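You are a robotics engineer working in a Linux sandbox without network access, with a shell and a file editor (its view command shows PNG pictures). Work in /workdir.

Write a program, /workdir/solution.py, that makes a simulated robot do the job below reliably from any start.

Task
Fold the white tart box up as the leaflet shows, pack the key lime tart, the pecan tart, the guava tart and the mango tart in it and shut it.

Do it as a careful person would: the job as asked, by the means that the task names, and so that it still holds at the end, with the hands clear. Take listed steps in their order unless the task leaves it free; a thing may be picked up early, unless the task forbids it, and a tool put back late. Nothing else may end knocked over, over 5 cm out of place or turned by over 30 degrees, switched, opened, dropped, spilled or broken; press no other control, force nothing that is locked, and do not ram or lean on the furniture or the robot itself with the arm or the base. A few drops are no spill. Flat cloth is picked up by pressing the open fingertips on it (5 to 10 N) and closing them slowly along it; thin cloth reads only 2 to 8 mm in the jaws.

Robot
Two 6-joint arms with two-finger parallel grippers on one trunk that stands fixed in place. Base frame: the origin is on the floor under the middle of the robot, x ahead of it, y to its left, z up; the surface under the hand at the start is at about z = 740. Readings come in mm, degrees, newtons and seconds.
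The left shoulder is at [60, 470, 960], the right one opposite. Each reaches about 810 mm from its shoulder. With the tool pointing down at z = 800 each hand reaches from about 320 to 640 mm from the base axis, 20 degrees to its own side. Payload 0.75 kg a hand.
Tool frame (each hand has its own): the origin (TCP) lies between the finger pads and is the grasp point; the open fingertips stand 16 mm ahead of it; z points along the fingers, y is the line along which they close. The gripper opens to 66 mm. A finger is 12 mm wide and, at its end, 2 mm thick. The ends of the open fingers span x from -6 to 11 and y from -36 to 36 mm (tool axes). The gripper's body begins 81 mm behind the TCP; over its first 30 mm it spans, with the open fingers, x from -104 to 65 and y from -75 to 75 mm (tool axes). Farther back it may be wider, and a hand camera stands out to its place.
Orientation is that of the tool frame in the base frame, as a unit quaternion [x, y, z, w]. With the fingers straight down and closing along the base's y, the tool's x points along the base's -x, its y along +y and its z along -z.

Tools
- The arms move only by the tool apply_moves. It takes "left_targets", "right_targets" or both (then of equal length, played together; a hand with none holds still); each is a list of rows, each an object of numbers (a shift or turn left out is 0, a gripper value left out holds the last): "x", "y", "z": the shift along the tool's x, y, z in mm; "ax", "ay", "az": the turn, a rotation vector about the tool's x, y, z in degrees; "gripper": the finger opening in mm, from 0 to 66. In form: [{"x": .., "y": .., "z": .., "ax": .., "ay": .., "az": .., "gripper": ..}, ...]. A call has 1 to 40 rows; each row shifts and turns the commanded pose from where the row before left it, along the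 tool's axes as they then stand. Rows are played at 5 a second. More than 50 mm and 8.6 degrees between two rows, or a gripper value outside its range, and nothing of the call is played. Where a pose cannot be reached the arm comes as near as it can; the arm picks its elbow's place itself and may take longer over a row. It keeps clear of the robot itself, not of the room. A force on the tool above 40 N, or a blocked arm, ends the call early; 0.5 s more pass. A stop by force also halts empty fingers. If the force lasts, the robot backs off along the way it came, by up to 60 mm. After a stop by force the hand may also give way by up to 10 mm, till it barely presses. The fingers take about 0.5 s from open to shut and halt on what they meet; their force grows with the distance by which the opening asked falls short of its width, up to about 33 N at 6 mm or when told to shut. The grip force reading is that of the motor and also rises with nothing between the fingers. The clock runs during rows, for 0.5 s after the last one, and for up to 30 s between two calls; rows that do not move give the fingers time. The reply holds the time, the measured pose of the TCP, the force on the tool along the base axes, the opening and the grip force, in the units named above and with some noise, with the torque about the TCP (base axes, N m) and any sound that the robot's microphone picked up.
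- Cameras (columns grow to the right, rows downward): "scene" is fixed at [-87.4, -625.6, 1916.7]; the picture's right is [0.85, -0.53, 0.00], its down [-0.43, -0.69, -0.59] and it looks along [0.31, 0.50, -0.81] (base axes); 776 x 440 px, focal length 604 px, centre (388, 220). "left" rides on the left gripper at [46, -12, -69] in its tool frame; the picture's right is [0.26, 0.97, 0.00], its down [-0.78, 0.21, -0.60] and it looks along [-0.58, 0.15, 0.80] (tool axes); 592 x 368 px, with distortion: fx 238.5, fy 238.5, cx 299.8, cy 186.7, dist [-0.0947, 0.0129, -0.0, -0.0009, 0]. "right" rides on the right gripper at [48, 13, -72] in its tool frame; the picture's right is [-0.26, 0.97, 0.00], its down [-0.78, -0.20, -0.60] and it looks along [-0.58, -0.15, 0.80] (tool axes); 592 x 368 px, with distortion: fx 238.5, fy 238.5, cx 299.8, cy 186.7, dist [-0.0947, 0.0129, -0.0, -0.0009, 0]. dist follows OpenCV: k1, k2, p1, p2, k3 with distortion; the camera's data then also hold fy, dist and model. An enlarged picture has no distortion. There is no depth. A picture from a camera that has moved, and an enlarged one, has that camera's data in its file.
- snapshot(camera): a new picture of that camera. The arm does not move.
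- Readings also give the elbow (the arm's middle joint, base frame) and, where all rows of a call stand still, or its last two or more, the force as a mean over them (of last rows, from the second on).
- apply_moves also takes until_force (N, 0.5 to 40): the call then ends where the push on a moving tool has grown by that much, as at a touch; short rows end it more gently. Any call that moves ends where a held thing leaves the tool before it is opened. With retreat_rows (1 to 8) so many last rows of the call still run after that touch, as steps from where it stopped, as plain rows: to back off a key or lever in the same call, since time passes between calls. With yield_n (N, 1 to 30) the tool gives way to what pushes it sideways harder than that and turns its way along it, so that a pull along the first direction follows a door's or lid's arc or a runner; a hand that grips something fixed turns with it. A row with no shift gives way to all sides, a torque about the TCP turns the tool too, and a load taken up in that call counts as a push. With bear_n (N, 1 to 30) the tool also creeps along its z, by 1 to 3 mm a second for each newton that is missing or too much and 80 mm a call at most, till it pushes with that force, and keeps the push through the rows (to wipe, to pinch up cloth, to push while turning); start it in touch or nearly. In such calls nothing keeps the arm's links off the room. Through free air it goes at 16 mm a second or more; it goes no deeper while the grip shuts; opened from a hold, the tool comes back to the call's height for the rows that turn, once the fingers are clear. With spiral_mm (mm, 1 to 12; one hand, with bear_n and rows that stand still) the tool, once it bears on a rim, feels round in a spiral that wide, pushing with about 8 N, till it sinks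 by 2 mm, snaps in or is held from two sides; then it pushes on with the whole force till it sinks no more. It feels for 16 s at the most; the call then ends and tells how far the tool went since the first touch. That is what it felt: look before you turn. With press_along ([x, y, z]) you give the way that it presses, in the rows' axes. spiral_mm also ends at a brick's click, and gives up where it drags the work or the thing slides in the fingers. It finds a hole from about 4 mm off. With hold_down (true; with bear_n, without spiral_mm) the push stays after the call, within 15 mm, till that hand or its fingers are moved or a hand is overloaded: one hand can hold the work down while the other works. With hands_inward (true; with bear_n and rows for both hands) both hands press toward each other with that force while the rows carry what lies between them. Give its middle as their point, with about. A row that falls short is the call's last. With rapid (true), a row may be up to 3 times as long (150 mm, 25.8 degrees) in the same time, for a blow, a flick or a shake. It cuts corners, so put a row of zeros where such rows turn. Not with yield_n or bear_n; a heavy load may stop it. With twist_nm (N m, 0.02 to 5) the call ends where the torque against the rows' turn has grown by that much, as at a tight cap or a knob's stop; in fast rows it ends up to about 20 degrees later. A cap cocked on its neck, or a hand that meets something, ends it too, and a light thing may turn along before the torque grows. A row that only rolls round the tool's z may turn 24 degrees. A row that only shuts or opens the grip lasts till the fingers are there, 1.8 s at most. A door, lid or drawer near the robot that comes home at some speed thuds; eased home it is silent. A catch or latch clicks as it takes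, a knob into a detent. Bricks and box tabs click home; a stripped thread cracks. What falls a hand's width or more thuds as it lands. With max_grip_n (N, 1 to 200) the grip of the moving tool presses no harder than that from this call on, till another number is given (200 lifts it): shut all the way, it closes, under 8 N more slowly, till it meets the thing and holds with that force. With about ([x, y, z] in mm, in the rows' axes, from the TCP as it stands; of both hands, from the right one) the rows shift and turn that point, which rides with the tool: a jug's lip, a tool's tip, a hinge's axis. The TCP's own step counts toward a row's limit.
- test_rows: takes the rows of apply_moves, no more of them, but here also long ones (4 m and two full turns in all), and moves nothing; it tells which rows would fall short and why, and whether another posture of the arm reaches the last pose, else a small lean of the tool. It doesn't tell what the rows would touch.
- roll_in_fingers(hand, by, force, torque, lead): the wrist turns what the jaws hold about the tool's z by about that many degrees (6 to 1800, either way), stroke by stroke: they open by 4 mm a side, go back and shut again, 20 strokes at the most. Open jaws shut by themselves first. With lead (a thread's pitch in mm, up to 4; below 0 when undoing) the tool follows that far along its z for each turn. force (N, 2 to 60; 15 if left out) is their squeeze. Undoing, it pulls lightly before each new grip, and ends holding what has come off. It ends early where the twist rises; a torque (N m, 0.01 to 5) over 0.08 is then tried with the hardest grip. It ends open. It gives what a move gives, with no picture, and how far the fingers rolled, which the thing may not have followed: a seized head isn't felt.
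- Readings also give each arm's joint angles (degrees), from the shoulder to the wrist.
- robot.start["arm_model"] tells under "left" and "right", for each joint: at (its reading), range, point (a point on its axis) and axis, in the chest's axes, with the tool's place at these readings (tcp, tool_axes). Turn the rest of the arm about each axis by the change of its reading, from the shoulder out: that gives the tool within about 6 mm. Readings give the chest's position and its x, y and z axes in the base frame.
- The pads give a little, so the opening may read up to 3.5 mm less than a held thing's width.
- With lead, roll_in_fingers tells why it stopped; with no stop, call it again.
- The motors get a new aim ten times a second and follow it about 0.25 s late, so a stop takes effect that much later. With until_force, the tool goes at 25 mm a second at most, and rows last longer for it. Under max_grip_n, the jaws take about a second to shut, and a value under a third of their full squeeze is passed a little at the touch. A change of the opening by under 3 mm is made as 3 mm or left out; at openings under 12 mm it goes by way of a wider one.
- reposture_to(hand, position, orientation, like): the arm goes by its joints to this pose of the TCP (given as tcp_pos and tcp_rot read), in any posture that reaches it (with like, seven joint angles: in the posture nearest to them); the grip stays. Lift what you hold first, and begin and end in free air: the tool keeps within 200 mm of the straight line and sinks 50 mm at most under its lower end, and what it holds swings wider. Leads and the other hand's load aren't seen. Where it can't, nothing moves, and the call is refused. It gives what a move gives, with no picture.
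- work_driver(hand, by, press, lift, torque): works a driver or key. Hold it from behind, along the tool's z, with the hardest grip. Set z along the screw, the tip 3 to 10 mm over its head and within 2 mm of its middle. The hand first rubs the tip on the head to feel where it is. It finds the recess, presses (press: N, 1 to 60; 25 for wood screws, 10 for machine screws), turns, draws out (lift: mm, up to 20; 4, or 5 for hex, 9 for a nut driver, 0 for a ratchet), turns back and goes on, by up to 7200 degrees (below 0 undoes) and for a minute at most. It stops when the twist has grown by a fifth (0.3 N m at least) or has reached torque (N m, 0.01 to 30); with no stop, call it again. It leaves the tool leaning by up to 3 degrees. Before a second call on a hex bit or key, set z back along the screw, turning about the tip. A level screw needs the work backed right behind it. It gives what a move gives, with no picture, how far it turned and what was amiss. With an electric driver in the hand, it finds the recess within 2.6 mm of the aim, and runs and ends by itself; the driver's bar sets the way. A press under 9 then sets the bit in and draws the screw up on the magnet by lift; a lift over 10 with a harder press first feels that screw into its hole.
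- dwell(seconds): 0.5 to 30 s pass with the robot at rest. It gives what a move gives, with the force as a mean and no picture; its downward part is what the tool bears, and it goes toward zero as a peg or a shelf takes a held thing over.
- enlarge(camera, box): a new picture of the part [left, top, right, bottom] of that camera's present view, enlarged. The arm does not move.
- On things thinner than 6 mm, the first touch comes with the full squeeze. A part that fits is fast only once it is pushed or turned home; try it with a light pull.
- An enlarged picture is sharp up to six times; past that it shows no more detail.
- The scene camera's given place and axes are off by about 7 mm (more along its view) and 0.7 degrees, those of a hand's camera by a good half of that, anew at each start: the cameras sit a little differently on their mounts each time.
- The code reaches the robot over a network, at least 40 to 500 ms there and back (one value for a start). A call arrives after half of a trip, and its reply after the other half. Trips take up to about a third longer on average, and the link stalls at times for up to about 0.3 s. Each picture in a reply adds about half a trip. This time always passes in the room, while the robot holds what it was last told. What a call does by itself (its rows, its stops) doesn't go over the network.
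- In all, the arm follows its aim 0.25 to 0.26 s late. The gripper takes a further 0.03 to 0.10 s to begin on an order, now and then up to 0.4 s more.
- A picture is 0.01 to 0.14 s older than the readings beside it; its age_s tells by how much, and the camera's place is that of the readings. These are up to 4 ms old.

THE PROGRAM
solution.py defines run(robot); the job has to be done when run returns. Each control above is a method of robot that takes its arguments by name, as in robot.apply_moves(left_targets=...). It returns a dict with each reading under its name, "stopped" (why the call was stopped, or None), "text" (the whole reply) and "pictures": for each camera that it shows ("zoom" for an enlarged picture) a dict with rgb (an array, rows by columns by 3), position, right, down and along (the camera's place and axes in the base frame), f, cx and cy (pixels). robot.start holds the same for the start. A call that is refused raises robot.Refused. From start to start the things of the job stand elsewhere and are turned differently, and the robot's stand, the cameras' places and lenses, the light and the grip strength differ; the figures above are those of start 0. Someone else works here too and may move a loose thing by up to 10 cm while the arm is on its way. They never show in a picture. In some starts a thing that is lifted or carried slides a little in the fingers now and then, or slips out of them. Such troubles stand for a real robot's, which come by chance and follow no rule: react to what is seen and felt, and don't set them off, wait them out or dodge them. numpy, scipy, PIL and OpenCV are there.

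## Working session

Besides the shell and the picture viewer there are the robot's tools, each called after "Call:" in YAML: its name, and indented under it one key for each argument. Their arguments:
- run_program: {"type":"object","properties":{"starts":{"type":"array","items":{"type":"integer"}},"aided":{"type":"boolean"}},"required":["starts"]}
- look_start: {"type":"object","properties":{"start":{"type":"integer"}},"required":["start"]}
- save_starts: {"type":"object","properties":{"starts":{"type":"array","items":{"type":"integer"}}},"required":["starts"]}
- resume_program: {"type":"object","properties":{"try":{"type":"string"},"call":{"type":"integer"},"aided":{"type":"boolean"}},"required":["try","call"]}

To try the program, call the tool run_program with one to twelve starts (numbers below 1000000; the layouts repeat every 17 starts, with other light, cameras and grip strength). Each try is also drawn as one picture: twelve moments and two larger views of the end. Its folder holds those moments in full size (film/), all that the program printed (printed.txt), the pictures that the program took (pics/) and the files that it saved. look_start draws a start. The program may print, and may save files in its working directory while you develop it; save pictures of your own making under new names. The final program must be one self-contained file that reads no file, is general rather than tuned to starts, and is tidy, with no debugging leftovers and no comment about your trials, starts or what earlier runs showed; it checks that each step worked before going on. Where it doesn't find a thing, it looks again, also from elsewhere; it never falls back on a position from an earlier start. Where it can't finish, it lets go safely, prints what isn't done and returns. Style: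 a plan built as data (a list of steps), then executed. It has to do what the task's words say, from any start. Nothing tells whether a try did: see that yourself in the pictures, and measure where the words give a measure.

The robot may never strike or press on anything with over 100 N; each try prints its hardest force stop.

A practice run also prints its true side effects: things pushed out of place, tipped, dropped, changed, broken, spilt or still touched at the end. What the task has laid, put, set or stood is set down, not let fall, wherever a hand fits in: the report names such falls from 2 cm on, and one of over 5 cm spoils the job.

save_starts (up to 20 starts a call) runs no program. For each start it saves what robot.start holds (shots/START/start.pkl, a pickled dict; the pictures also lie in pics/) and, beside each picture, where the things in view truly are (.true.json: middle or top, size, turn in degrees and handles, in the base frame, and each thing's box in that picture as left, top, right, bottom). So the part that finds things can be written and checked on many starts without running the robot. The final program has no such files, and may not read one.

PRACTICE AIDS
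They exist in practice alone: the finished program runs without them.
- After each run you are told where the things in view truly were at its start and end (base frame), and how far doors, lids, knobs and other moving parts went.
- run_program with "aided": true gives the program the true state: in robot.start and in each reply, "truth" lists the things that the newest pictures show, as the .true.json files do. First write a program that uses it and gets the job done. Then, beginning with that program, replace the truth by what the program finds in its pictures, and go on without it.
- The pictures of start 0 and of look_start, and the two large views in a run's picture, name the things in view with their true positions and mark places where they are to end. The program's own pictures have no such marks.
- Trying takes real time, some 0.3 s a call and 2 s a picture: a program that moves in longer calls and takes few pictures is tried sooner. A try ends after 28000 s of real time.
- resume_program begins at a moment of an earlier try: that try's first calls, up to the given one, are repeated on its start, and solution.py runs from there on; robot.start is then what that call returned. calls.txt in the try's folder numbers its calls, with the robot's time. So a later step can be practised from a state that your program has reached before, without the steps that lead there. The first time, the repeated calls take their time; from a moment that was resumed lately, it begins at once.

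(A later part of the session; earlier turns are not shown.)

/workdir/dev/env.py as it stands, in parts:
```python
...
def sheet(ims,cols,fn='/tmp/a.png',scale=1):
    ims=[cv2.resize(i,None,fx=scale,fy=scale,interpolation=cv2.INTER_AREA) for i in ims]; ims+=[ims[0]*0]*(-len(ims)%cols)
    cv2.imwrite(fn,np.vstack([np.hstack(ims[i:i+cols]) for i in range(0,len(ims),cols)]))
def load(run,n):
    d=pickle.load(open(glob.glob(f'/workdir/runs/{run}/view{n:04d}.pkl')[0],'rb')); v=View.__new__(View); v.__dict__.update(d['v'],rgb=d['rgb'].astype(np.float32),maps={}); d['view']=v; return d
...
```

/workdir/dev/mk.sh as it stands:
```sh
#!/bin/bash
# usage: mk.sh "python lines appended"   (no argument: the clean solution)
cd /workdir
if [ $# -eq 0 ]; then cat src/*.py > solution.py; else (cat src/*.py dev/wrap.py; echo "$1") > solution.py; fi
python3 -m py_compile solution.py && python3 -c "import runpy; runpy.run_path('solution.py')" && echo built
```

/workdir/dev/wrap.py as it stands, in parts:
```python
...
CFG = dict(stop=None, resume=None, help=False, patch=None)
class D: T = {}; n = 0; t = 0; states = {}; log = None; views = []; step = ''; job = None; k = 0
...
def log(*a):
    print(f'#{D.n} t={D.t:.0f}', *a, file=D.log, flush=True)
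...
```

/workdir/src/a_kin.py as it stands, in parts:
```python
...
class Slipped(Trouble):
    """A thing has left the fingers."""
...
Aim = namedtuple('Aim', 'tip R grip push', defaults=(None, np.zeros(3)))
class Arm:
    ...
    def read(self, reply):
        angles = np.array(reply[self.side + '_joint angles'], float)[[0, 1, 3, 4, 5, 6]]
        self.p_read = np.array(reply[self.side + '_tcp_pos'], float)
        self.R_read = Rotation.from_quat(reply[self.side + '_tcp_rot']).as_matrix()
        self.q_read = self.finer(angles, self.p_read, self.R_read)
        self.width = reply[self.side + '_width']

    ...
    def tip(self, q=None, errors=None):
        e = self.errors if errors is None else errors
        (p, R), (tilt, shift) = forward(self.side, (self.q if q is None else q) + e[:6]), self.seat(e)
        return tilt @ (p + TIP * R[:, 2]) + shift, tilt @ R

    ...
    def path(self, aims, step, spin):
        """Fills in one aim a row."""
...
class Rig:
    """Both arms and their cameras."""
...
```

View /workdir/runs/078_start219/film.png

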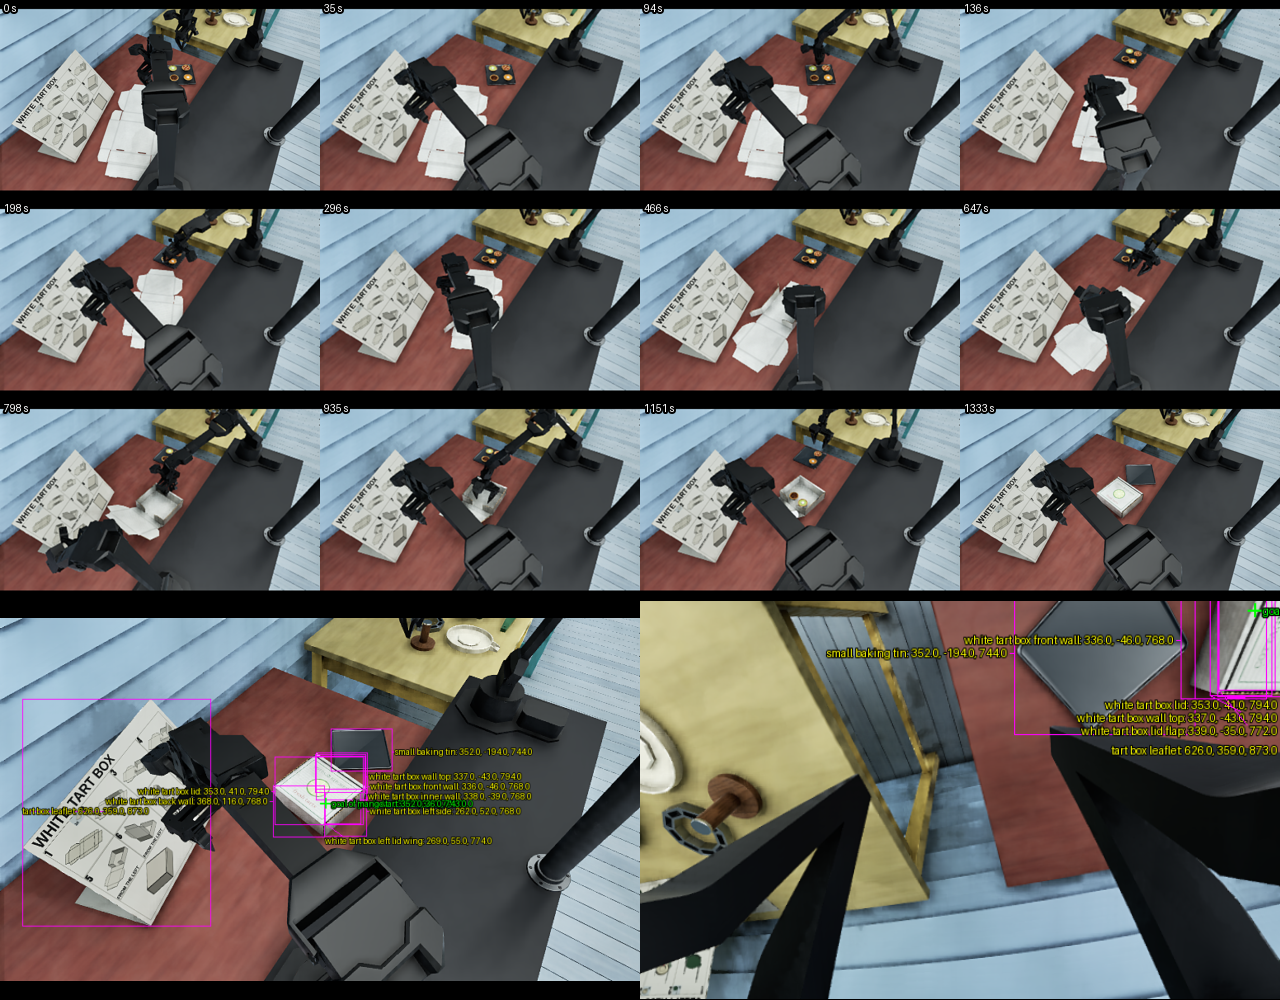

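```bash
cd /workdir; sed -n '/STEP 27/,/STEP 28/p' runs/078_start213/log.txt | cut -c1-210; sed -n '/STEP 28/,/STEP 29/p' runs/078_start216/log.txt | cut -c1-210; cat dev/wrap.py | head -120
```

```text
#450 t=970 STEP 27 pack the mango tart
#451 t=976    go R [ 164.  -364.9  133.4] e=[-0.   2.  -0.6] w=66.0 | x=347 y=19 yaw=-8
#452 t=976   tarts ['mango [-1.9 -3.6]']
#453 t=979    go R [ 159.4 -267.6   82.5] e=[-2.  -1.1  0.7] w=66.0 | x=347 y=19 yaw=-8
#454 t=979   tarts ['mango [-1.4 -3.6]']
#455 t=980    go R [ 160.9 -265.    38.8] e=[-1.1  1.4  1. ] w=66.0 | x=347 y=19 yaw=-8
#456 t=980   tarts []
#457 t=981    go R [ 160.4 -265.2   37.5] e=[-1.6  1.1 -0.3] w=66.0 | x=347 y=19 yaw=-8
#458 t=982    go R [ 160.1 -265.2   37.2] e=[-1.9  1.1 -0.6] w=66.0 | x=347 y=19 yaw=-8
#459 t=985    go R [ 162.6 -282.8  105.8] e=[0.7 0.5 0. ] w=66.0 | x=347 y=19 yaw=-8
#460 t=987    go R [ 31.1 -69.9 198.3] e=[0.2 0.6 1. ] w=66.0 | x=347 y=20 yaw=-8
#461 t=989    go L [ -2.9 151.3 301. ] e=[-1.2  0.9  0. ] w=66.0 | x=347 y=19 yaw=-8
#463 t=989   fit(44) 0.78/292 x=348.9 y=17.4 yaw=-8.7 [] err side-=-3.7 x=+2.2 y=-2.2 yaw=-0.6 0.6s
#463 t=989   -> FAILED the tart seems to have moved
#463 t=989 STEP 27 pack the mango tart
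#464 t=993    go L [-73.1 355.2 299.3] e=[ 0.7 -0.3 -0.7] w=66.0 | x=347 y=20 yaw=-8
#465 t=997    go R [ 165.1 -352.6  135.6] e=[ 0.1  1.4 -1.5] w=66.0 | x=347 y=19 yaw=-8
#466 t=997   tarts ['mango [-1.4 -2.2]']
#467 t=1000    go R [ 121.7 -317.7   82. ] e=[-0.3 -0.2  0.3] w=66.0 | x=347 y=19 yaw=-8
#468 t=1000   tarts ['mango [-1.8 -2.2]']
#469 t=1001    go R [ 121.1 -316.1   36.8] e=[-0.5  1.4 -1. ] w=66.0 | x=347 y=19 yaw=-8
#470 t=1003    go R [ 119.8 -317.3   10.9] e=[-1.8  0.2 -0.9] w=66.0 | x=347 y=19 yaw=-8
#471 t=1007    go R [ 119.3 -316.6    9.5] e=[-2.3  0.9 -2.3] w=43.7 | x=347 y=19 yaw=-8
#472 t=1010    go R [  36.3 -121.9   76.3] e=[ 2.3 -1.2 -0.5] w=43.4 | x=347 y=20 yaw=-8
#473 t=1012    go R [ 37.3 -27.   76. ] e=[ 3.3 -1.4 -0.8] w=43.4 | x=347 y=19 yaw=-8
#474 t=1013    go R [ 34.4 -27.1  38.5] e=[ 0.4 -1.4 -0.3] w=43.4 | x=347 y=19 yaw=-8
#475 t=1014    go R [ 33.5 -26.1  10. ] e=[-0.5 -0.5 -0.8] w=43.4 | x=347 y=19 yaw=-8
#476 t=1016    go R [ 33.3 -26.3   9.2] e=[-0.7 -0.6 -1.6] w=58.5 | x=347 y=19 yaw=-8
#477 t=1018    go R [ 35.  -47.   93.6] e=[ 1.  -0.8  0.4] w=58.5 | x=347 y=19 yaw=-8
#478 t=1020    go R [ 10.9 -12.8 133.9] e=[0.4 0.6 0.8] w=65.5 | x=347 y=19 yaw=-8
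#479 t=1020   tarts ['mango [ 1.8 -1.7]']
#479 t=1020   -> ok 
#479 t=1020 STEP 28 shut the lid
#470 t=1024 STEP 28 shut the lid
#471 t=1030    go R [  36.6 -399.3  300.2] e=[-0.8  0.6  0.2] w=65.9 | ear-+=89 x=350 y=19 yaw=-8
#472 t=1034    go R [  3.9 -67.1  96. ] e=[ 0.9 -0.3 -1.7] w=0.0 | ear-+=89 x=350 y=19 yaw=-8
#473 t=1034   refine box right 0.82/40 [351.5  21.6  -8.3] moved [0.4 0.5 0. ] err back=+2.7 lid=-3.0 side-=-3.5 ear-+=+4.8 x=+1.5 y=+2.5 yaw=+0.2
#474 t=1036    go R [  3.3 -66.7  67.1] e=[0.3 0.2 0.5] w=0.0 | ear-+=89 x=350 y=19 yaw=-8
#475 t=1038    go R [  2.7 -66.5  53.1] e=[-0.3  0.3 -2.6] w=0.0 | ear-+=89 x=350 y=19 yaw=-8
#476 t=1043    go L [  1.7 342.5 130.4] e=[-1.3  0.2 -1.1] w=0.0 | ear-+=89 x=350 y=19 yaw=-8
#477 t=1045    go L [  3.2 203.4  62. ] e=[ 0.2 -0.4 -0.2] w=0.0 | x=350 y=19 yaw=-8
#478 t=1052    go L [ 4.4 -3.5 98.2] e=[ 1.4  2.  -0.6] w=0.0 | back=90 lid=62 x=350 y=19 yaw=-8
#480 t=1059    go R [  1.6 -71.6 134.2] e=[-1.4 -2.5 -0.5] w=49.9 | inner=85 back=90 lid=62 x=350 y=18 yaw=-8
#481 t=1061    go R [  3.9 -59.9 106.9] e=[ 0.9  0.3 -0.8] w=45.1 | inner=85 back=87 lid=70 flap=61 x=350 y=19 yaw=-8
#482 t=1063    go L [  2.7 100.6  42. ] e=[-0.3  0.6 -0. ] w=0.0 | inner=85 back=87 lid=70 flap=61 ear-+=89 x=350 y=19 yaw=-8
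#483 t=1064    go L [ 3.7 85.9 41.5] e=[ 0.7  0.9 -0.5] w=0.0 | inner=85 back=87 lid=70 flap=61 ear-+=90 x=350 y=19 yaw=-8
#484 t=1069    go L [ 4.4 83.9 41. ] e=[ 1.4 -1.1 -1. ] w=0.0 R [  3.5 -53.3  67.6] e=[0.5 2.4 1.9] w=34.8 | inner=85 back=87 lid=85 flap=93 ear-+=89 x=351 y=20 yaw=-9
#485 t=1070    go L [ 5.1 83.  41.6] e=[ 2.1 -2.  -0.4] w=0.0 R [  3.2 -76.9  69.1] e=[0.2 2.7 1.3] w=66.0 | inner=85 back=87 lid=86 flap=92 ear-+=89 x=350 y=16 yaw=-8
#486 t=1072    go R [  3.1 -78.7  56.4] e=[ 0.1  1.5 -0.2] w=66.0 | inner=85 back=88 lid=92 flap=88 ear-+=90 x=350 y=16 yaw=-8
#488 t=1078    go L [  2.9 130.6  49.7] e=[-0.1  0.6 -0.3] w=0.0 R [  3.  -79.9  94.5] e=[-0.   0.4 -0.1] w=65.9 | inner=85 back=88 lid=92 flap=87 ear-+=90 x=350 y=16 yaw=-8
#489 t=1080    go L [  3.8 299.8 109.7] e=[ 0.8 -0.2 -0.3] w=0.0 R [   0.8 -150.3  169. ] e=[ 0.8 -0.3 -1. ] w=65.9 | inner=85 lid=92 flap=87 x=350 y=16 yaw=-8
#490 t=1083    go R [ 34.5 -89.6 174.2] e=[-0.6 -0.4 -1.1] w=65.9 | inner=85 lid=92 flap=87 x=350 y=16 yaw=-8
#491 t=1088    go L [ -3.8 115.8 301.4] e=[ 0.8  0.4 -1. ] w=65.9 | inner=85 lid=92 flap=87 x=350 y=16 yaw=-8
#493 t=1088   fit(44) 0.88/213 x=350.3 y=18.3 yaw=-8.4 lid=83.6 ['129/0.85'] err rim=-2.9 inner=+4.6 lid=-8.8 flap=+2.7 side+=+4.7 x=+0.3 y=+2.1 yaw=+0.0 5.4s
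#493 t=1088   -> FAILED 
#493 t=1088 STEP 28 shut the lid
#494 t=1099    go L [  2.6 125.9  91.3] e=[-0.4  0.9  1.3] w=0.0 | inner=85 lid=92 ear-+=90 x=350 y=16 yaw=-8
#495 t=1101    go R [  4.1 -82.7  88.8] e=[1.1 0.7 0.7] w=44.9 | inner=85 lid=92 ear-+=90 x=350 y=16 yaw=-8
#496 t=1101   refine box right 0.85/62 [349.7  18.9  -8.5] moved [-0.6  0.5 -0.1] err rim=-2.9 inner=+4.6 back=+2.7 lid=-8.8 flap=+2.7 side+=+4.7 ear-+=+4.5 x=-0.4 y=+2.7 yaw=+0.0
#497 t=1102    go L [  2.9 100.   41.8] e=[-0.1 -0.  -0.2] w=0.0 | inner=85 lid=92 ear-+=90 x=350 y=16 yaw=-8
#498 t=1103    go R [  3.  -65.1  67.6] e=[ 0.  -0.   0.6] w=39.9 | inner=85 lid=92 ear-+=90 x=350 y=16 yaw=-8
#499 t=1105    go L [ 3.1 85.7 41.8] e=[ 0.1  0.7 -0.2] w=0.0 | inner=85 lid=92 ear-+=90 x=350 y=16 yaw=-8
#500 t=1107    go L [ 2.8 81.7 42. ] e=[-0.2 -3.3  0. ] w=0.0 R [  0.2 -50.1  68.7] e=[-2.8  5.6  3. ] w=34.9 | inner=85 lid=93 ear-+=90 x=350 y=15 yaw=-9
#501 t=1108    go L [ 3.5 82.9 41.6] e=[ 0.5 -2.1 -0.4] w=0.0 R [  2.5 -77.7  67.8] e=[-0.5  1.9  0.1] w=65.9 | inner=85 lid=93 ear-+=90 x=350 y=15 yaw=-9
#502 t=1110    go R [  2.3 -79.5  55.9] e=[-0.7  0.7 -0.7] w=65.9 | inner=85 lid=93 ear-+=90 x=350 y=15 yaw=-9
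#504 t=1116    go L [  2.4 130.4  49.1] e=[-0.6  0.4 -0.9] w=0.0 R [  3.  -78.8  95.3] e=[-0.   1.5  0.7] w=65.9 | inner=85 lid=93 ear-+=90 x=350 y=15 yaw=-9
#505 t=1118    go L [  3.9 299.6 109.8] e=[ 0.9 -0.4 -0.2] w=0.0 R [  -0.1 -150.   169.6] e=[-0.1 -0.  -0.4] w=65.9 | inner=85 lid=93 x=350 y=15 yaw=-9
#506 t=1121    go R [ 35.  -88.8 174.4] e=[-0.2  0.4 -0.9] w=65.9 | inner=85 lid=93 side+=90 x=350 y=15 yaw=-9
#507 t=1126    go L [ -5.3 116.3 303. ] e=[-0.6  0.8  0.6] w=65.9 | inner=85 lid=93 side+=90 x=350 y=15 yaw=-9
#509 t=1126   fit(44) 0.87/219 x=348.5 y=17.2 yaw=-8.8 lid=85.3 ['128/0.85'] err rim=-2.9 inner=+4.6 lid=-7.4 flap=+3.0 side+=+3.1 x=-1.3 y=+1.9 yaw=-0.1 4.9s
#509 t=1126   -> ok 
#509 t=1126 STEP 29 put the tin back


# ================================================================ development wrapper (not part of the solution)
import resource, os, pickle, glob, time, json, traceback
np.set_printoptions(precision=1, suppress=True, linewidth=190)
CFG = dict(stop=None, resume=None, help=False, patch=None)
class D: T = {}; n = 0; t = 0; states = {}; log = None; views = []; step = ''; job = None; k = 0
def short(k): return k if isinstance(k, str) else k[0] + ''.join('+' if v > 0 else '-' for v in k[1:])
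def fmt(st): return ' '.join(f'{short(k)}={v:.1f}' for k, v in st.items() if isinstance(v, (int, float, np.floating)) and v)
TRUE = {'front': 'front wall', 'rim': 'wall top', 'inner': 'inner wall', 'back': 'back wall', 'lid': 'lid', 'flap': 'lid flap'}
for s_, n_ in ((1, 'right'), (-1, 'left')):
    TRUE.update({('side', s_): n_ + ' side', ('ear', s_, 1): n_ + ' back ear', ('ear', s_, -1): n_ + ' front ear', ('wing', s_): n_ + ' lid wing'})
def log(*a):
    print(f'#{D.n} t={D.t:.0f}', *a, file=D.log, flush=True)
def take(r):
    D.t = r.get('time') or D.t
    for t in r.get('truth') or []: D.T[t['name'].replace('white tart box ', '')] = dict(t, n=D.n)
def true_box(age=3):
    T = {k: t for k, t in D.T.items() if t['n'] >= D.n - age}
    st = {k: T[n]['now'] for k, n in TRUE.items() if n in T and 'now' in T[n]}
    t = T.get('inside') or T.get('white tart box')
    if t: p = t.get('top') or t['centre']; st.update(x=p[0], y=p[1], yaw=t['yaw'])
    N = {k: v for k, v in {'front wall': (0, -83.2), 'right side': (91.4, -1.7), 'left side': (-91.4, -1.7), 'back wall': (0, 79.8)}.items() if k in T}
    if len(N) >= 2:
        A = np.array(list(N.values())); P = np.array([T[k]['pivot'][:2] for k in N]); a, b = A - A.mean(0), P - P.mean(0)
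        yaw = np.degrees(np.arctan2((a[:, 0] * b[:, 1] - a[:, 1] * b[:, 0]).sum(), (a * b).sum())); o = P.mean(0) - rot(Z, yaw)[:2, :2] @ A.mean(0)
        st.update(x=o[0], y=o[1], yaw=yaw)
    return st
def errs(st):
    t = true_box()
    return 'err ' + ' '.join(f'{short(k)}={wrap(st[k] - v):+.1f}' for k, v in t.items() if k in POSE or abs(st[k] - v) > 2.5) if t else ''
_call = Rig.call
def call(self, name, **kw):
    try: r = _call(self, name, **kw)
    except Trouble as e: log('REFUSED', name, e); raise
    D.n += 1; take(r)
    if name == 'apply_moves':
        extra = [l for l in r['text'].split('\n') if l and not l.startswith(('left_', 'right_', 'time', 'chest', 'left joints', 'right joints', 'stops so'))]
        if extra: log('TEXT', extra)
    return r
Rig.call = call
_go = Rig.go
def go(self, aims, *a, **kw):
    _go(self, aims, *a, **kw)
    if not D.job.box: return
    R, o = placed(D.job.box); out = ''
    for h in aims:
        arm = self.arms[h]; p = arm.tip(arm.q_read)[0]; out += f' {h[0].upper()} {(p - o) @ R} e={(p - arm.tip()[0]) @ R} w={arm.width}'
    t = true_box(0)
    log('   go' + out, '|', ' '.join(f'{short(k)}={v:.0f}' for k, v in t.items() if k in POSE or abs(v - D.job.box[k]) > 4))
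Rig.go = go
_view = Rig.view
def view(self, camera, *a):
    v = _view(self, camera, *a); j = D.job
    pickle.dump(dict(rgb=v.rgb.astype(np.uint8), v={k: x for k, x in v.__dict__.items() if k not in ('rgb', 'maps')}, box=j.box, tin=j.tin, leaflet=j.leaflet, true=true_box(0), step=D.step,
                     T={k: t for k, t in D.T.items() if t['n'] == D.n}), open(f'view{D.n:04d}.pkl', 'wb'))
    return v
Rig.view = view
_fit_box = Job.fit_box
def fit_box(self, views, spread, creases):
    t = time.process_time(); f = _fit_box(self, views, spread, creases)
    log(f'  fit({spread}) {f.share:.2f}/{f.count}', fmt({k: f.state[k] for k in (*POSE, *creases)}), [f'{n}/{s:.2f}' for n, s in (support(f, BOX.beyond(c)) for c in creases)], errs(f.state), f'{time.process_time() - t:.1f}s')
    return f
Job.fit_box = fit_box
_look = Job.look
def look(self, *a, **kw):
    try: f = _look(self, *a, **kw)
    except Trouble:
        if not CFG['help']: raise
        f = None
    t = true_box()
    if CFG['help'] and t:
        bad = {k: v for k, v in t.items() if abs(wrap(self.box[k] - v)) > (5 if k in POSE else 7) or f is None}
        if bad: log('HELP', fmt(bad)); self.box = {**self.box, **bad}
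    return f
Job.look = look
_refine = refine
def refine(thing, views, state, doubts, *a):
    f = _refine(thing, views, state, doubts, *a)
    if thing is not TART and (thing is not BOX or len(views) == 1):
        name = 'box' if thing is BOX else 'tin' if thing is TIN else 'leaflet'; t = D.T.get('small baking tin')
        log(f'  refine {name} {views[0].side} {f.share:.2f}/{f.count}', pose_of(f.state), 'moved', pose_of(f.state) - pose_of(state), errs(f.state) if thing is BOX else (t['centre'][:2], t['yaw']) if thing is TIN and t else '')
    return f
_find_tarts = find_tarts
def find_tarts(*a):
    ts = _find_tarts(*a); T = {k: t for k, t in D.T.items() if k.endswith(' tart')}
    def near(t):
        if not T: return ''
        k = min(T, key=lambda k: np.linalg.norm(spot(t) - T[k]['centre'][:2])); return f"{'' if k == str(t['flavour']) + ' tart' else 'IS ' + k}{spot(t) - T[k]['centre'][:2]}"
    log('  tarts', [f"{t['flavour']} {near(t)}" for t in ts]); return ts
_calibrate = calibrate
def calibrate(arms, sightings):
    m = _calibrate(arms, sightings); log(f'  calibrate miss', (m * 10).round().astype(int), errs(sightings[-1][0])); return m
_carry, _drag = Job.carry, Job.drag
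def carry(self, goal, st): log('CARRY', pose_of(self.box), '->', goal); _carry(self, goal, st)
def drag(self, goal): log('DRAG', pose_of(self.box), '->', goal); _drag(self, goal)
Job.carry, Job.drag = carry, drag
def keep():
    j = D.job
    sight = [(st, [(dict(m.view.__dict__, maps={}, rgb=None, open=None), *m[1:]) for m in ms]) for st, ms in j.sightings]
    D.states[D.n] = pickle.dumps((D.k, D.step, {h: a.__dict__ for h, a in j.arms.items()}, {k: v for k, v in j.__dict__.items() if k not in ('robot', 'arms', 'sightings', 'troubled')}, sight, D.T, getattr(D, 'far', 0)))
    pickle.dump(D.states, open('states.pkl', 'wb'))
_attempt = attempt
def attempt(job, step):
    log(f'STEP {D.k} {step.name}'); D.step = step.name; keep()
    try: ok = _attempt(job, step)
    except (Trouble, ValueError) as e: log('RAISED', repr(e)); traceback.print_exc(file=D.log) if isinstance(e, ValueError) else 0; raise
    log('  ->', 'ok' if ok else 'FAILED', job.troubled or '')
    if 'calibrate' in step.name: [log('  errors', h, a.errors) for h, a in job.arms.items()]
    return ok
def restore(job, name, n):
    st = pickle.load(open(glob.glob(f'/workdir/runs/{name}*/states.pkl')[0], 'rb')); D.states = {k: v for k, v in st.items() if k <= n}
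    D.k, _, arms, fields, sight, D.T, D.far = pickle.loads(st[n]); D.n = n; job.__dict__.update(fields)
    for h in SIDES: job.arms[h] = Arm.__new__(Arm); job.arms[h].__dict__.update(arms[h])
    def mk(d): v = View.__new__(View); v.__dict__.update(d); return v
    job.sightings = [(s, [Match(mk(m[0]), *m[1:]) for m in ms]) for s, ms in sight]
def run(robot):
    D.log = open('log.txt', 'w')
    if isinstance(CFG['resume'], list):
        def off(name, n, stop):
```

```bash
cd /workdir; sed -n '120,200p' dev/wrap.py; grep -n "STEP 2[4-7]" runs/078_start214/log.txt runs/078_start224/log.txt; grep -n "def find_tarts" -B30 -A45 src/b_vision.py
```

```text
        def off(name, n, stop):
            arms = pickle.loads(pickle.load(open(glob.glob(f'/workdir/runs/{name}*/states.pkl')[0], 'rb'))[n])[2]
            return sum(np.linalg.norm(arms[h]['p_read'] - robot.start[h + '_tcp_pos']) for h in SIDES)
        best = min(CFG['resume'], key=lambda c: off(*c)); CFG.update(resume=best[:2], stop=best[2]); log('RESUME', best, off(*best))
    if CFG['resume']:
        job = Job.__new__(Job); job.robot, job.arms, job.troubled, job.clicks, job.lost, job.poses_tried = robot, {}, None, 0, False, {h: [] for h in SIDES}; restore(job, *CFG['resume'])
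    else: job = Job(robot)
    D.job = job; take(robot.start); t0 = time.time()
    try:
        if CFG['patch']: return CFG['patch'](job)
        while True:
            if D.k == len(SURVEY): D.far = 1 if abs(wrap(job.box['yaw'])) < 90 else -1
            steps = SURVEY + plan(getattr(D, 'far', 1)) + TIDYING
            if D.k >= min(len(steps), CFG['stop'] or 99): break
            if not achieve(job, steps[D.k]):
                print('GAVE UP at', D.k, steps[D.k].name); log('GAVE UP')
                if D.k < len(steps) - 2: D.k = len(steps) - 3
            D.k += 1
    except Exception:
        traceback.print_exc(file=D.log); print(traceback.format_exc()[-400:])
    finally:
        keep(); log('END', D.k); print(f'ended at step {D.k}, call {D.n}, {D.t:.0f}s, real {time.time() - t0:.0f}s, cpu {time.process_time():.0f}s, {resource.getrusage(0).ru_maxrss // 1024} MB')
runs/078_start214/log.txt:497:#430 t=963 STEP 24 pack the key lime tart
runs/078_start214/log.txt:517:#448 t=994 STEP 25 pack the pecan tart
runs/078_start214/log.txt:536:#465 t=1022 STEP 26 pack the guava tart
runs/078_start214/log.txt:555:#482 t=1053 STEP 27 pack the mango tart
runs/078_start224/log.txt:475:#410 t=894 STEP 24 pack the key lime tart
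runs/078_start224/log.txt:496:#429 t=925 STEP 25 pack the pecan tart
runs/078_start224/log.txt:517:#448 t=953 STEP 26 pack the guava tart
runs/078_start224/log.txt:536:#465 t=982 STEP 27 pack the mango tart
359-    matches = [m._replace(found=m.found & (np.abs(miss) < 1.3)) for m, miss in zip(matches, misses(z))]
360-    found = np.concatenate([m.found for m in matches])
361-    return Fit(unpack(z)[0], found.sum() / max(len(found), 1), found.sum(), matches)
362-
363-
364-def support(fit, panels):
365-    """How many of the edge points of some panels were found, and what share of those looked for."""
366-    found = np.concatenate([m.found[BOX.among(m.chosen, panels)] for m in fit.matches])
367-    return found.sum(), found.sum() / max(len(found), 1)
368-
369-
370-def match_blank(view, state):
371-    """The flat blank's edges against the table, in a view whose pose is only roughly known; None if too few show."""
372-    options = []
373-    for tilt in itertools.product((0, -4, 4), repeat=2):
374-        tilted = copy.copy(view)
375-        tilted.R = view.R @ turn((*tilt, 0))
376-        rough = search(BOX, [tilted], state, (140, 140), 10, range(-20, 21, 4))
377-        match = refine(BOX, [tilted], rough, {'x': 10, 'y': 10, 'yaw': 4}, (8, 3), (14, 9, 5, 3, 2)).matches[0]
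378-        on_table = view.feature('not table')[view.cells(match.uv + 3 * match.normals)] < 60
379-        expected = on_table | (BOX.place(state, match.chosen)[0][:, 0] > TABLE_EDGE[1])
380-        share, found = (match.found & expected).sum() / max(expected.sum(), 1), match.found & on_table
381-        if share > 0.75 and found.sum() > 40:
382-            options.append((found.sum() * share ** 2, match._replace(found=found)))
383-            if share > 0.9:
384-                break
385-    view.maps.clear()
386-    return max(options, key=lambda option: option[0])[1] if options else None
387-
388-
389:def find_tarts(view, around, spread):
390-    """The tarts that a view shows round a place, best first."""
391-    (scores,), places = score_places(TART, [view], {**around, 'yaw': 0}, spread, 4, [0])
392-    tarts = []
393-    while scores.max() > 4 and len(tarts) < 6:
394-        x, y = places[scores.argmax()]
395-        scores[np.linalg.norm(places - (x, y), axis=1) < 38] = 0
396-        fit = refine(TART, [view], {'x': x, 'y': y, 'yaw': 0}, {'x': 10, 'y': 10}, (0.01, 0.01), (6, 4))
397-        match = fit.matches[0]
398-        uv = view.project(TART.place(fit.state, match.chosen)[0])
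399-        scale = view.f[0] / np.linalg.norm(view.p - placed(fit.state)[1])
400-        on_rim = np.linalg.norm(uv - match.uv, axis=1) < 2.2 * scale + 0.7
401-        if on_rim.sum() >= 18 and on_rim.mean() > 0.7:
402-            tarts.append({**fit.state, 'flavour': flavour(view, fit.state)})
403-    return tarts
404-
405-
406-def flavour(view, tart):
407-    """Tells the filling by differences between its colours, which glare leaves alone, measured against the crust's."""
408-    def colours(radii, z):
409-        ring = [(r * cs(a)[0], r * cs(a)[1], z) for r in radii for a in range(0, 360, 8)]
410-        uv = view.project(placed(tart)[1] + np.array(ring))
411-        return view.rgb[view.cells(uv)][view.shows(uv)]
412-    filling, crust = colours((11, 13, 15), 21), colours((22,), 23)
413-    if len(filling) < 20 or len(crust) < 10:
414-        return None
415-    red, green, blue = filling.T / max(np.percentile(crust, 60, axis=0) @ (1, 0, -1), 1)
416-    if np.median(red - green) < 0.19:
417-        return 'key lime'
418-    if np.percentile(green - blue, 25) > 0.35:
419-        return 'mango'
420-    return 'guava' if np.percentile(green - blue, 85) > 0.43 else 'pecan'
421-
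422-
423-ERROR_SIZES = np.repeat([3., 15, 3.5, 8, 0.4, 0.5], [6, 3, 2, 1, 3, 2])
424-
425-
426-def calibrate(arms, sightings):
427-    """Fits each arm's errors, and the places of the flat blank, to its edges as seen from many poses.
428-
429-    sightings: for each place where the blank lay, its state and the matches made there.
430-    Returns the mean miss in each view, in pixels."""
431-    def unpack(z):
432-        errors = dict(zip(SIDES, z[:34].reshape(2, 17) * ERROR_SIZES))
433-        return errors, [{**state, 'x': state['x'] + x, 'y': state['y'] + y, 'yaw': state['yaw'] + yaw}
434-                        for (state, _), (x, y, yaw) in zip(sightings, z[34:].reshape(-1, 3) * (100, 100, 20))]
```

```bash
cd /workdir; cat > /tmp/inj.py <<'E'
CFG.update(resume=('078_start214',430))
DROPS={24:(1,0.0),25:(1,0.55),26:(1,0.95),27:(2,0.75)}
SEEN={}
_go2=Rig.go
def go2(self,aims,*a,**kw):
    if kw.get('carrying') and D.k in DROPS and 'right' in aims:
        SEEN[D.k]=SEEN.get(D.k,0)+1
        if SEEN[D.k]==DROPS[D.k][0]:
            share=DROPS.pop(D.k)[1]; arm=self.arms['right']; path=arm.path(aims['right'],20,5)
            _go2(self,{'right':path[:max(2,int(len(path)*share))]},*a,**kw)
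            log('TEST DROP at',arm.tip()[0]); _go2(self,{'right':[Aim(*arm.tip(),54)]*3}); _go2(self,{'right':[Aim(*arm.tip(),0)]*3})
            raise Slipped('test: left the tool')
    return _go2(self,aims,*a,**kw)
Rig.go=go2
E
dev/mk.sh "$(cat /tmp/inj.py)"
```

```text
built
```

Call:
resume_program:
  try: "078_start214"
  call: 430
  aided: true

```text
start 214: the program ran to its end; ended at 1252 s after 181 calls; force stops 0; side effects: tb mango was dropped, not set down; mango tart was let fall 6 cm into its place; picture: runs/079_start214/film.png
truly, at the start (base frame, mm): white tart box middle [302.0, 130.0, 741.0], turned -21.0 degrees; key lime tart middle [499.0, -329.0, 754.0], turned 97.0 degrees; white tart box inside top [303.0, 132.0, 743.0], turned -21.0 degrees; pecan tart middle [488.0, -247.0, 754.0], turned 122.0 degrees; guava tart middle [417.0, -339.0, 754.0], turned 147.0 degrees; mango tart middle [407.0, -258.0, 754.0], turned 172.0 degrees; white tart box right front ear middle [374.0, -12.0, 741.0], turned to -0.0 degrees (shut 90.0, open 0.0); white tart box right side middle [412.0, 88.0, 741.0], turned to 0.0 degrees (shut 90.0, open 0.0); white tart box front wall middle [263.0, 29.0, 741.0], turned to -0.0 degrees (shut 90.0, open 0.0); small baking tin middle [453.0, -293.0, 744.0], turned 97.0 degrees; white tart box wall top middle [253.0, 1.0, 741.0], turned to -0.0 degrees (shut 90.0, open 0.0); white tart box inner wall middle [242.0, -26.0, 741.0], turned to -0.0 degrees (shut 90.0, open 0.0); white tart box right back ear middle [451.0, 189.0, 741.0], turned to 0.0 degrees (shut 90.0, open 0.0); white tart box back wall middle [341.0, 232.0, 741.0], turned to -0.0 degrees (shut 90.0, open 0.0); white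 tart box left side middle [192.0, 173.0, 741.0], turned to 0.0 degrees (shut 90.0, open 0.0); white tart box left back ear middle [231.0, 273.0, 741.0], turned to 0.0 degrees (shut 90.0, open 0.0)
truly, at the end (base frame, mm): white tart box middle [358.0, 27.0, 741.0], turned -9.0 degrees; key lime tart middle [329.0, 63.0, 753.0], turned 110.0 degrees; white tart box inside top [358.0, 29.0, 743.0], turned -9.0 degrees; pecan tart middle [398.0, 56.0, 753.0], turned 131.0 degrees; guava tart middle [320.0, 10.0, 753.0], turned 141.0 degrees; mango tart middle [387.0, 9.0, 753.0], turned -161.0 degrees; white tart box lid flap middle [397.0, 261.0, 897.0], turned to 52.7 degrees (shut 90.0, open 0.0); white tart box left lid wing middle [303.0, 209.0, 843.0], turned to 97.4 degrees (shut 90.0, open 0.0); white tart box lid middle [388.0, 206.0, 825.0], turned to 1.5 degrees (shut 90.0, open 0.0); white tart box right lid wing middle [469.0, 181.0, 843.0], turned to 96.3 degrees (shut 90.0, open 0.0); small baking tin middle [453.0, -293.0, 744.0], turned 97.0 degrees; white tart box left back ear middle [310.0, 115.0, 768.0], turned to 88.8 degrees (shut 90.0, open 0.0); white tart box back wall middle [375.0, 128.0, 758.0], turned to 39.2 degrees (shut 90.0, open 0.0); white tart box wall top middle [345.0, -50.0, 794.0], turned to 90.5 degrees (shut 90.0, open 0.0); white tart box right back ear middle [432.0, 95.0, 768.0], turned to 89.0 degrees (shut 90.0, open 0.0); white tart box front wall middle [344.0, -53.0, 768.0], turned to 89.5 degrees (shut 90.0, open 0.0)
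truly, parts that move: white tart box right front ear turns from 90 (shut) to 0 (open) degrees: -0 at the start, -73.7 to 150.1 on the way, 89.6 at the end; white tart box right side turns from 90 (shut) to 0 (open) degrees: 0 at the start, 0 to 159.5 on the way, 89.9 at the end; white tart box front wall turns from 90 (shut) to 0 (open) degrees: -0 at the start, -1.5 to 90.5 on the way, 89.5 at the end; white tart box wall top turns from 90 (shut) to 0 (open) degrees: -0 at the start, -0.2 to 97.8 on the way, 90.5 at the end; white tart box inner wall turns from 90 (shut) to 0 (open) degrees: -0 at the start, -0 to 112.1 on the way, 88.7 at the end; white tart box right back ear turns from 90 (shut) to 0 (open) degrees: 0 at the start, -68.3 to 153.7 on the way, 89 at the end; white tart box back wall turns from 90 (shut) to 0 (open) degrees: -0 at the start, -1.4 to 61 on the way, 39.2 at the end; white tart box left side turns from 90 (shut) to 0 (open) degrees: 0 at the start, 0 to 159.8 on the way, 90 at the end
pack the key lime tart: test: left the tool
pack the pecan tart: test: left the tool
pack the guava tart: test: left the tool
pack the mango tart: test: left the tool
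pack the mango tart: the mango tart is not to be seen
pack the mango tart: the mango tart is not to be seen
pack the mango tart: the mango tart is not to be seen
pack the mango tart: the mango tart is not to be seen
GAVE UP at 27 pack the mango tart
ended at step 31, call 611, 1252s, real 255s, cpu 17s, 211 MB
```

```bash
cd /workdir; grep -v "   go" runs/079_start214/log.txt | cut -c1-200 | head -90
```

```text
#430 t=963 STEP 24 pack the key lime tart
#433 t=968   tarts ['key lime [-12.8  -8.6]', 'mango [-10.5  -8.3]', 'pecan [-10.6 -10.7]', 'guava [-10.3  -7.5]']
#435 t=971   tarts ['key lime [-12.8  -9.2]']
#437 t=972   tarts ['key lime [-12.9  -9.5]']
#440 t=979 TEST DROP at [ 488.  -334.2  786.8]
#447 t=993   tarts []
#449 t=994   tarts []
#449 t=994   -> FAILED test: left the tool
#449 t=994 STEP 24 pack the key lime tart
#451 t=999   tarts ['mango [-10.3  -8.3]', 'key lime [-12.4  -9. ]', 'pecan [-10.1 -10.7]', 'guava [-9.9 -7.7]']
#453 t=1002   tarts ['key lime [-12.6  -9.3]']
#455 t=1003   tarts ['key lime [-12.9  -9.8]']
#459 t=1014   refine box right 0.67/41 [352.7  20.6  -9.8] moved [-0.4 -0.5  0.2] err side-=-3.3 ear-+=+3.3 x=-5.5 y=-7.5 yaw=-0.6
#466 t=1024   tarts ['key lime [-4.7 -6.4]']
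#466 t=1024   -> ok 
#466 t=1024 STEP 25 pack the pecan tart
#468 t=1028   tarts ['mango [-10.3  -8.2]', 'pecan [-10.2 -10.7]', 'guava [-10.   -7.5]']
#470 t=1030   tarts ['pecan [-11.   -9.9]']
#472 t=1031   tarts ['pecan [-11.6 -10.1]']
#475 t=1039 TEST DROP at [ 422.3 -178.3  783.8]
#479 t=1048   tarts []
#481 t=1050   tarts []
#481 t=1050   -> FAILED test: left the tool
#481 t=1050 STEP 25 pack the pecan tart
#483 t=1055   tarts ['mango [-10.4  -8. ]', 'guava [-10.   -7.3]']
#485 t=1057   tarts ['pecan [-8.8 -9.1]', 'mango [-9.8 -7. ]', 'guava [-10.2  -7.5]', 'key lime [-4.9 -9.9]']
#487 t=1060   tarts ['pecan [ -9.7 -10.4]']
#489 t=1062   tarts ['pecan [-10.2 -11.3]']
#493 t=1070   refine box right 0.75/65 [352.2  20.6 -10. ] moved [-1.  -0.5  0. ] err side-=-3.3 x=-6.0 y=-7.5 yaw=-0.8
#500 t=1080   tarts ['pecan [-5.6 -7.1]']
#500 t=1080   -> ok 
#500 t=1080 STEP 26 pack the guava tart
#502 t=1084   tarts ['guava [-11.5  -7.5]', 'mango [-9.3 -7.9]']
#504 t=1088   tarts ['guava [-11.9  -8.5]']
#506 t=1090   tarts ['guava [-12.7  -9. ]']
#509 t=1099 TEST DROP at [298.7 -91.7 798.8]
#513 t=1109   tarts []
#515 t=1110   tarts []
#515 t=1110   -> FAILED test: left the tool
#515 t=1110 STEP 26 pack the guava tart
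#517 t=1113   tarts ['mango [-9.5 -8.7]']
#519 t=1115   tarts ['key lime [ -4.7 -10.9]', 'pecan [ -6.  -11.6]', 'guava [ -6.1 -10.3]', 'mango [-9.6 -7.5]']
#521 t=1119   tarts ['guava [-8.9 -8.7]']
#523 t=1120   tarts ['guava [-9.7 -9.7]']
#527 t=1128   refine box right 0.63/34 [352.1  21.8 -10.3] moved [-1.1  0.7 -0.2] err side-=-3.3 ear-+=+3.3 x=-6.1 y=-7.0 yaw=-0.7
#534 t=1140   tarts ['guava [-5.1 -6.4]']
#534 t=1140   -> ok 
#534 t=1140 STEP 27 pack the mango tart
#536 t=1145   tarts ['mango [-10.7  -9.2]']
#538 t=1148   tarts ['mango [-11.6  -8.8]']
#540 t=1149   tarts ['mango [-11.9  -8.8]']
#544 t=1158   refine box right 0.76/65 [352.   21.6 -10.3] moved [-1.2  0.5 -0.3] err side-=-3.3 x=-6.1 y=-7.2 yaw=-0.8
#545 t=1160 TEST DROP at [375.6 -47.5 816.8]
#552 t=1172   tarts []
#554 t=1174   tarts []
#554 t=1174   -> FAILED test: left the tool
#554 t=1174 STEP 27 pack the mango tart
#556 t=1179   tarts []
#558 t=1181   tarts ['guava [-4.9 -9.5]', 'key lime [-5.3 -9.4]']
#560 t=1183   tarts ['pecan [-6.3 -6.6]', 'guava [-4.7 -5.6]', 'key lime [-4.8 -6.2]']
#562 t=1185   tarts ['pecan [-5.4 -7.4]']
#564 t=1188   tarts []
#566 t=1192   tarts []
#568 t=1194   tarts []
#568 t=1194   -> FAILED the mango tart is not to be seen
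#568 t=1194 STEP 27 pack the mango tart
#570 t=1197   tarts []
#572 t=1199   tarts ['guava [-5.1 -9.3]', 'key lime [-5.7 -9. ]']
#574 t=1202   tarts ['pecan [-6.1 -6.5]', 'key lime [-4.6 -6. ]', 'guava [-4.6 -5.5]']
#576 t=1203   tarts ['pecan [-5.8 -7.5]']
#578 t=1206   tarts []
#580 t=1210   tarts []
#582 t=1212   tarts []
#582 t=1212   -> FAILED the mango tart is not to be seen
#582 t=1212 STEP 27 pack the mango tart
#584 t=1215   tarts []
#586 t=1217   tarts ['guava [-4.6 -9.4]', 'key lime [-5.  -9.2]']
#588 t=1220   tarts ['pecan [-6.4 -6.5]', 'guava [-4.9 -5.5]', 'key lime [-5.  -6.1]']
#590 t=1222   tarts ['pecan [-5.5 -7.2]']
#592 t=1225   tarts []
#594 t=1228   tarts []
#596 t=1231   tarts []
#596 t=1231   -> FAILED the mango tart is not to be seen
#596 t=1231 STEP 27 pack the mango tart
#598 t=1234   tarts []
#600 t=1236   tarts ['guava [-4.8 -9.4]', 'key lime [-5.4 -9.1]']
#602 t=1238   tarts ['pecan [-6.2 -6.6]', 'key lime [-4.7 -6.1]', 'guava [-4.7 -5.6]']
#604 t=1240   tarts ['pecan [-5.4 -7.1]']
#606 t=1243   tarts []
#608 t=1247   tarts []
```

```bash
cd /workdir; python3 - <<'E'
exec(open('/workdir/dev/env.py').read())
ims=[load('079_start214',n)['view'].rgb[...,::-1].astype(np.uint8) for n in (552,554,560,558)]
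sheet(ims,2)
print(load('079_start214',560)['T'].get('mango tart'))
E
```

```text
{'name': 'mango tart', 'centre': [387.0, 9.0, 753.0], 'size': [51.0, 50.0, 20.0], 'yaw': -161.0, 'tilt': 180, 'foot_top_z': [743.0, 763.0], 'n': 560}
```

View /tmp/a.png

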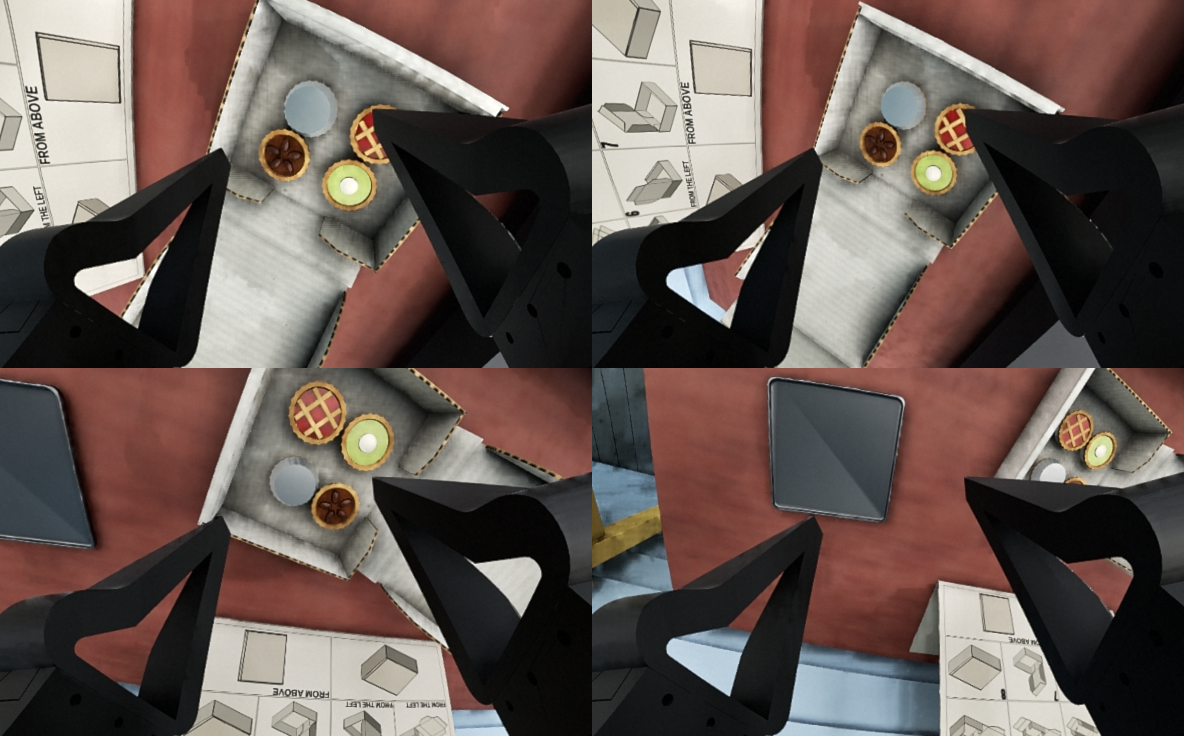

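```bash
cd /workdir; dev/mk.sh; wc solution.py; cp solution.py /tmp/solution_v1.py; grep -n -i "trial\|debug\|truth\|open(\|pickle\|import \|print(" solution.py | cut -c1-160; python3 -m pyflakes solution.py 2>&1 | head
```

```text
built
 2088 12726 98329 solution.py
8:import contextlib
9:import copy
10:import functools
11:import itertools
12:import re
13:from collections import namedtuple
15:import cv2
16:import numpy as np
17:from scipy.spatial.transform import Rotation
2050:        print(f'{step.name}: {trouble}')
2070:            print(f'{step.name}: {trouble}')
2088:    print('Not done: ' + '; '.join(left) if left else 'The box is folded, packed and shut.')
python3.13: No module named pyflakes
```

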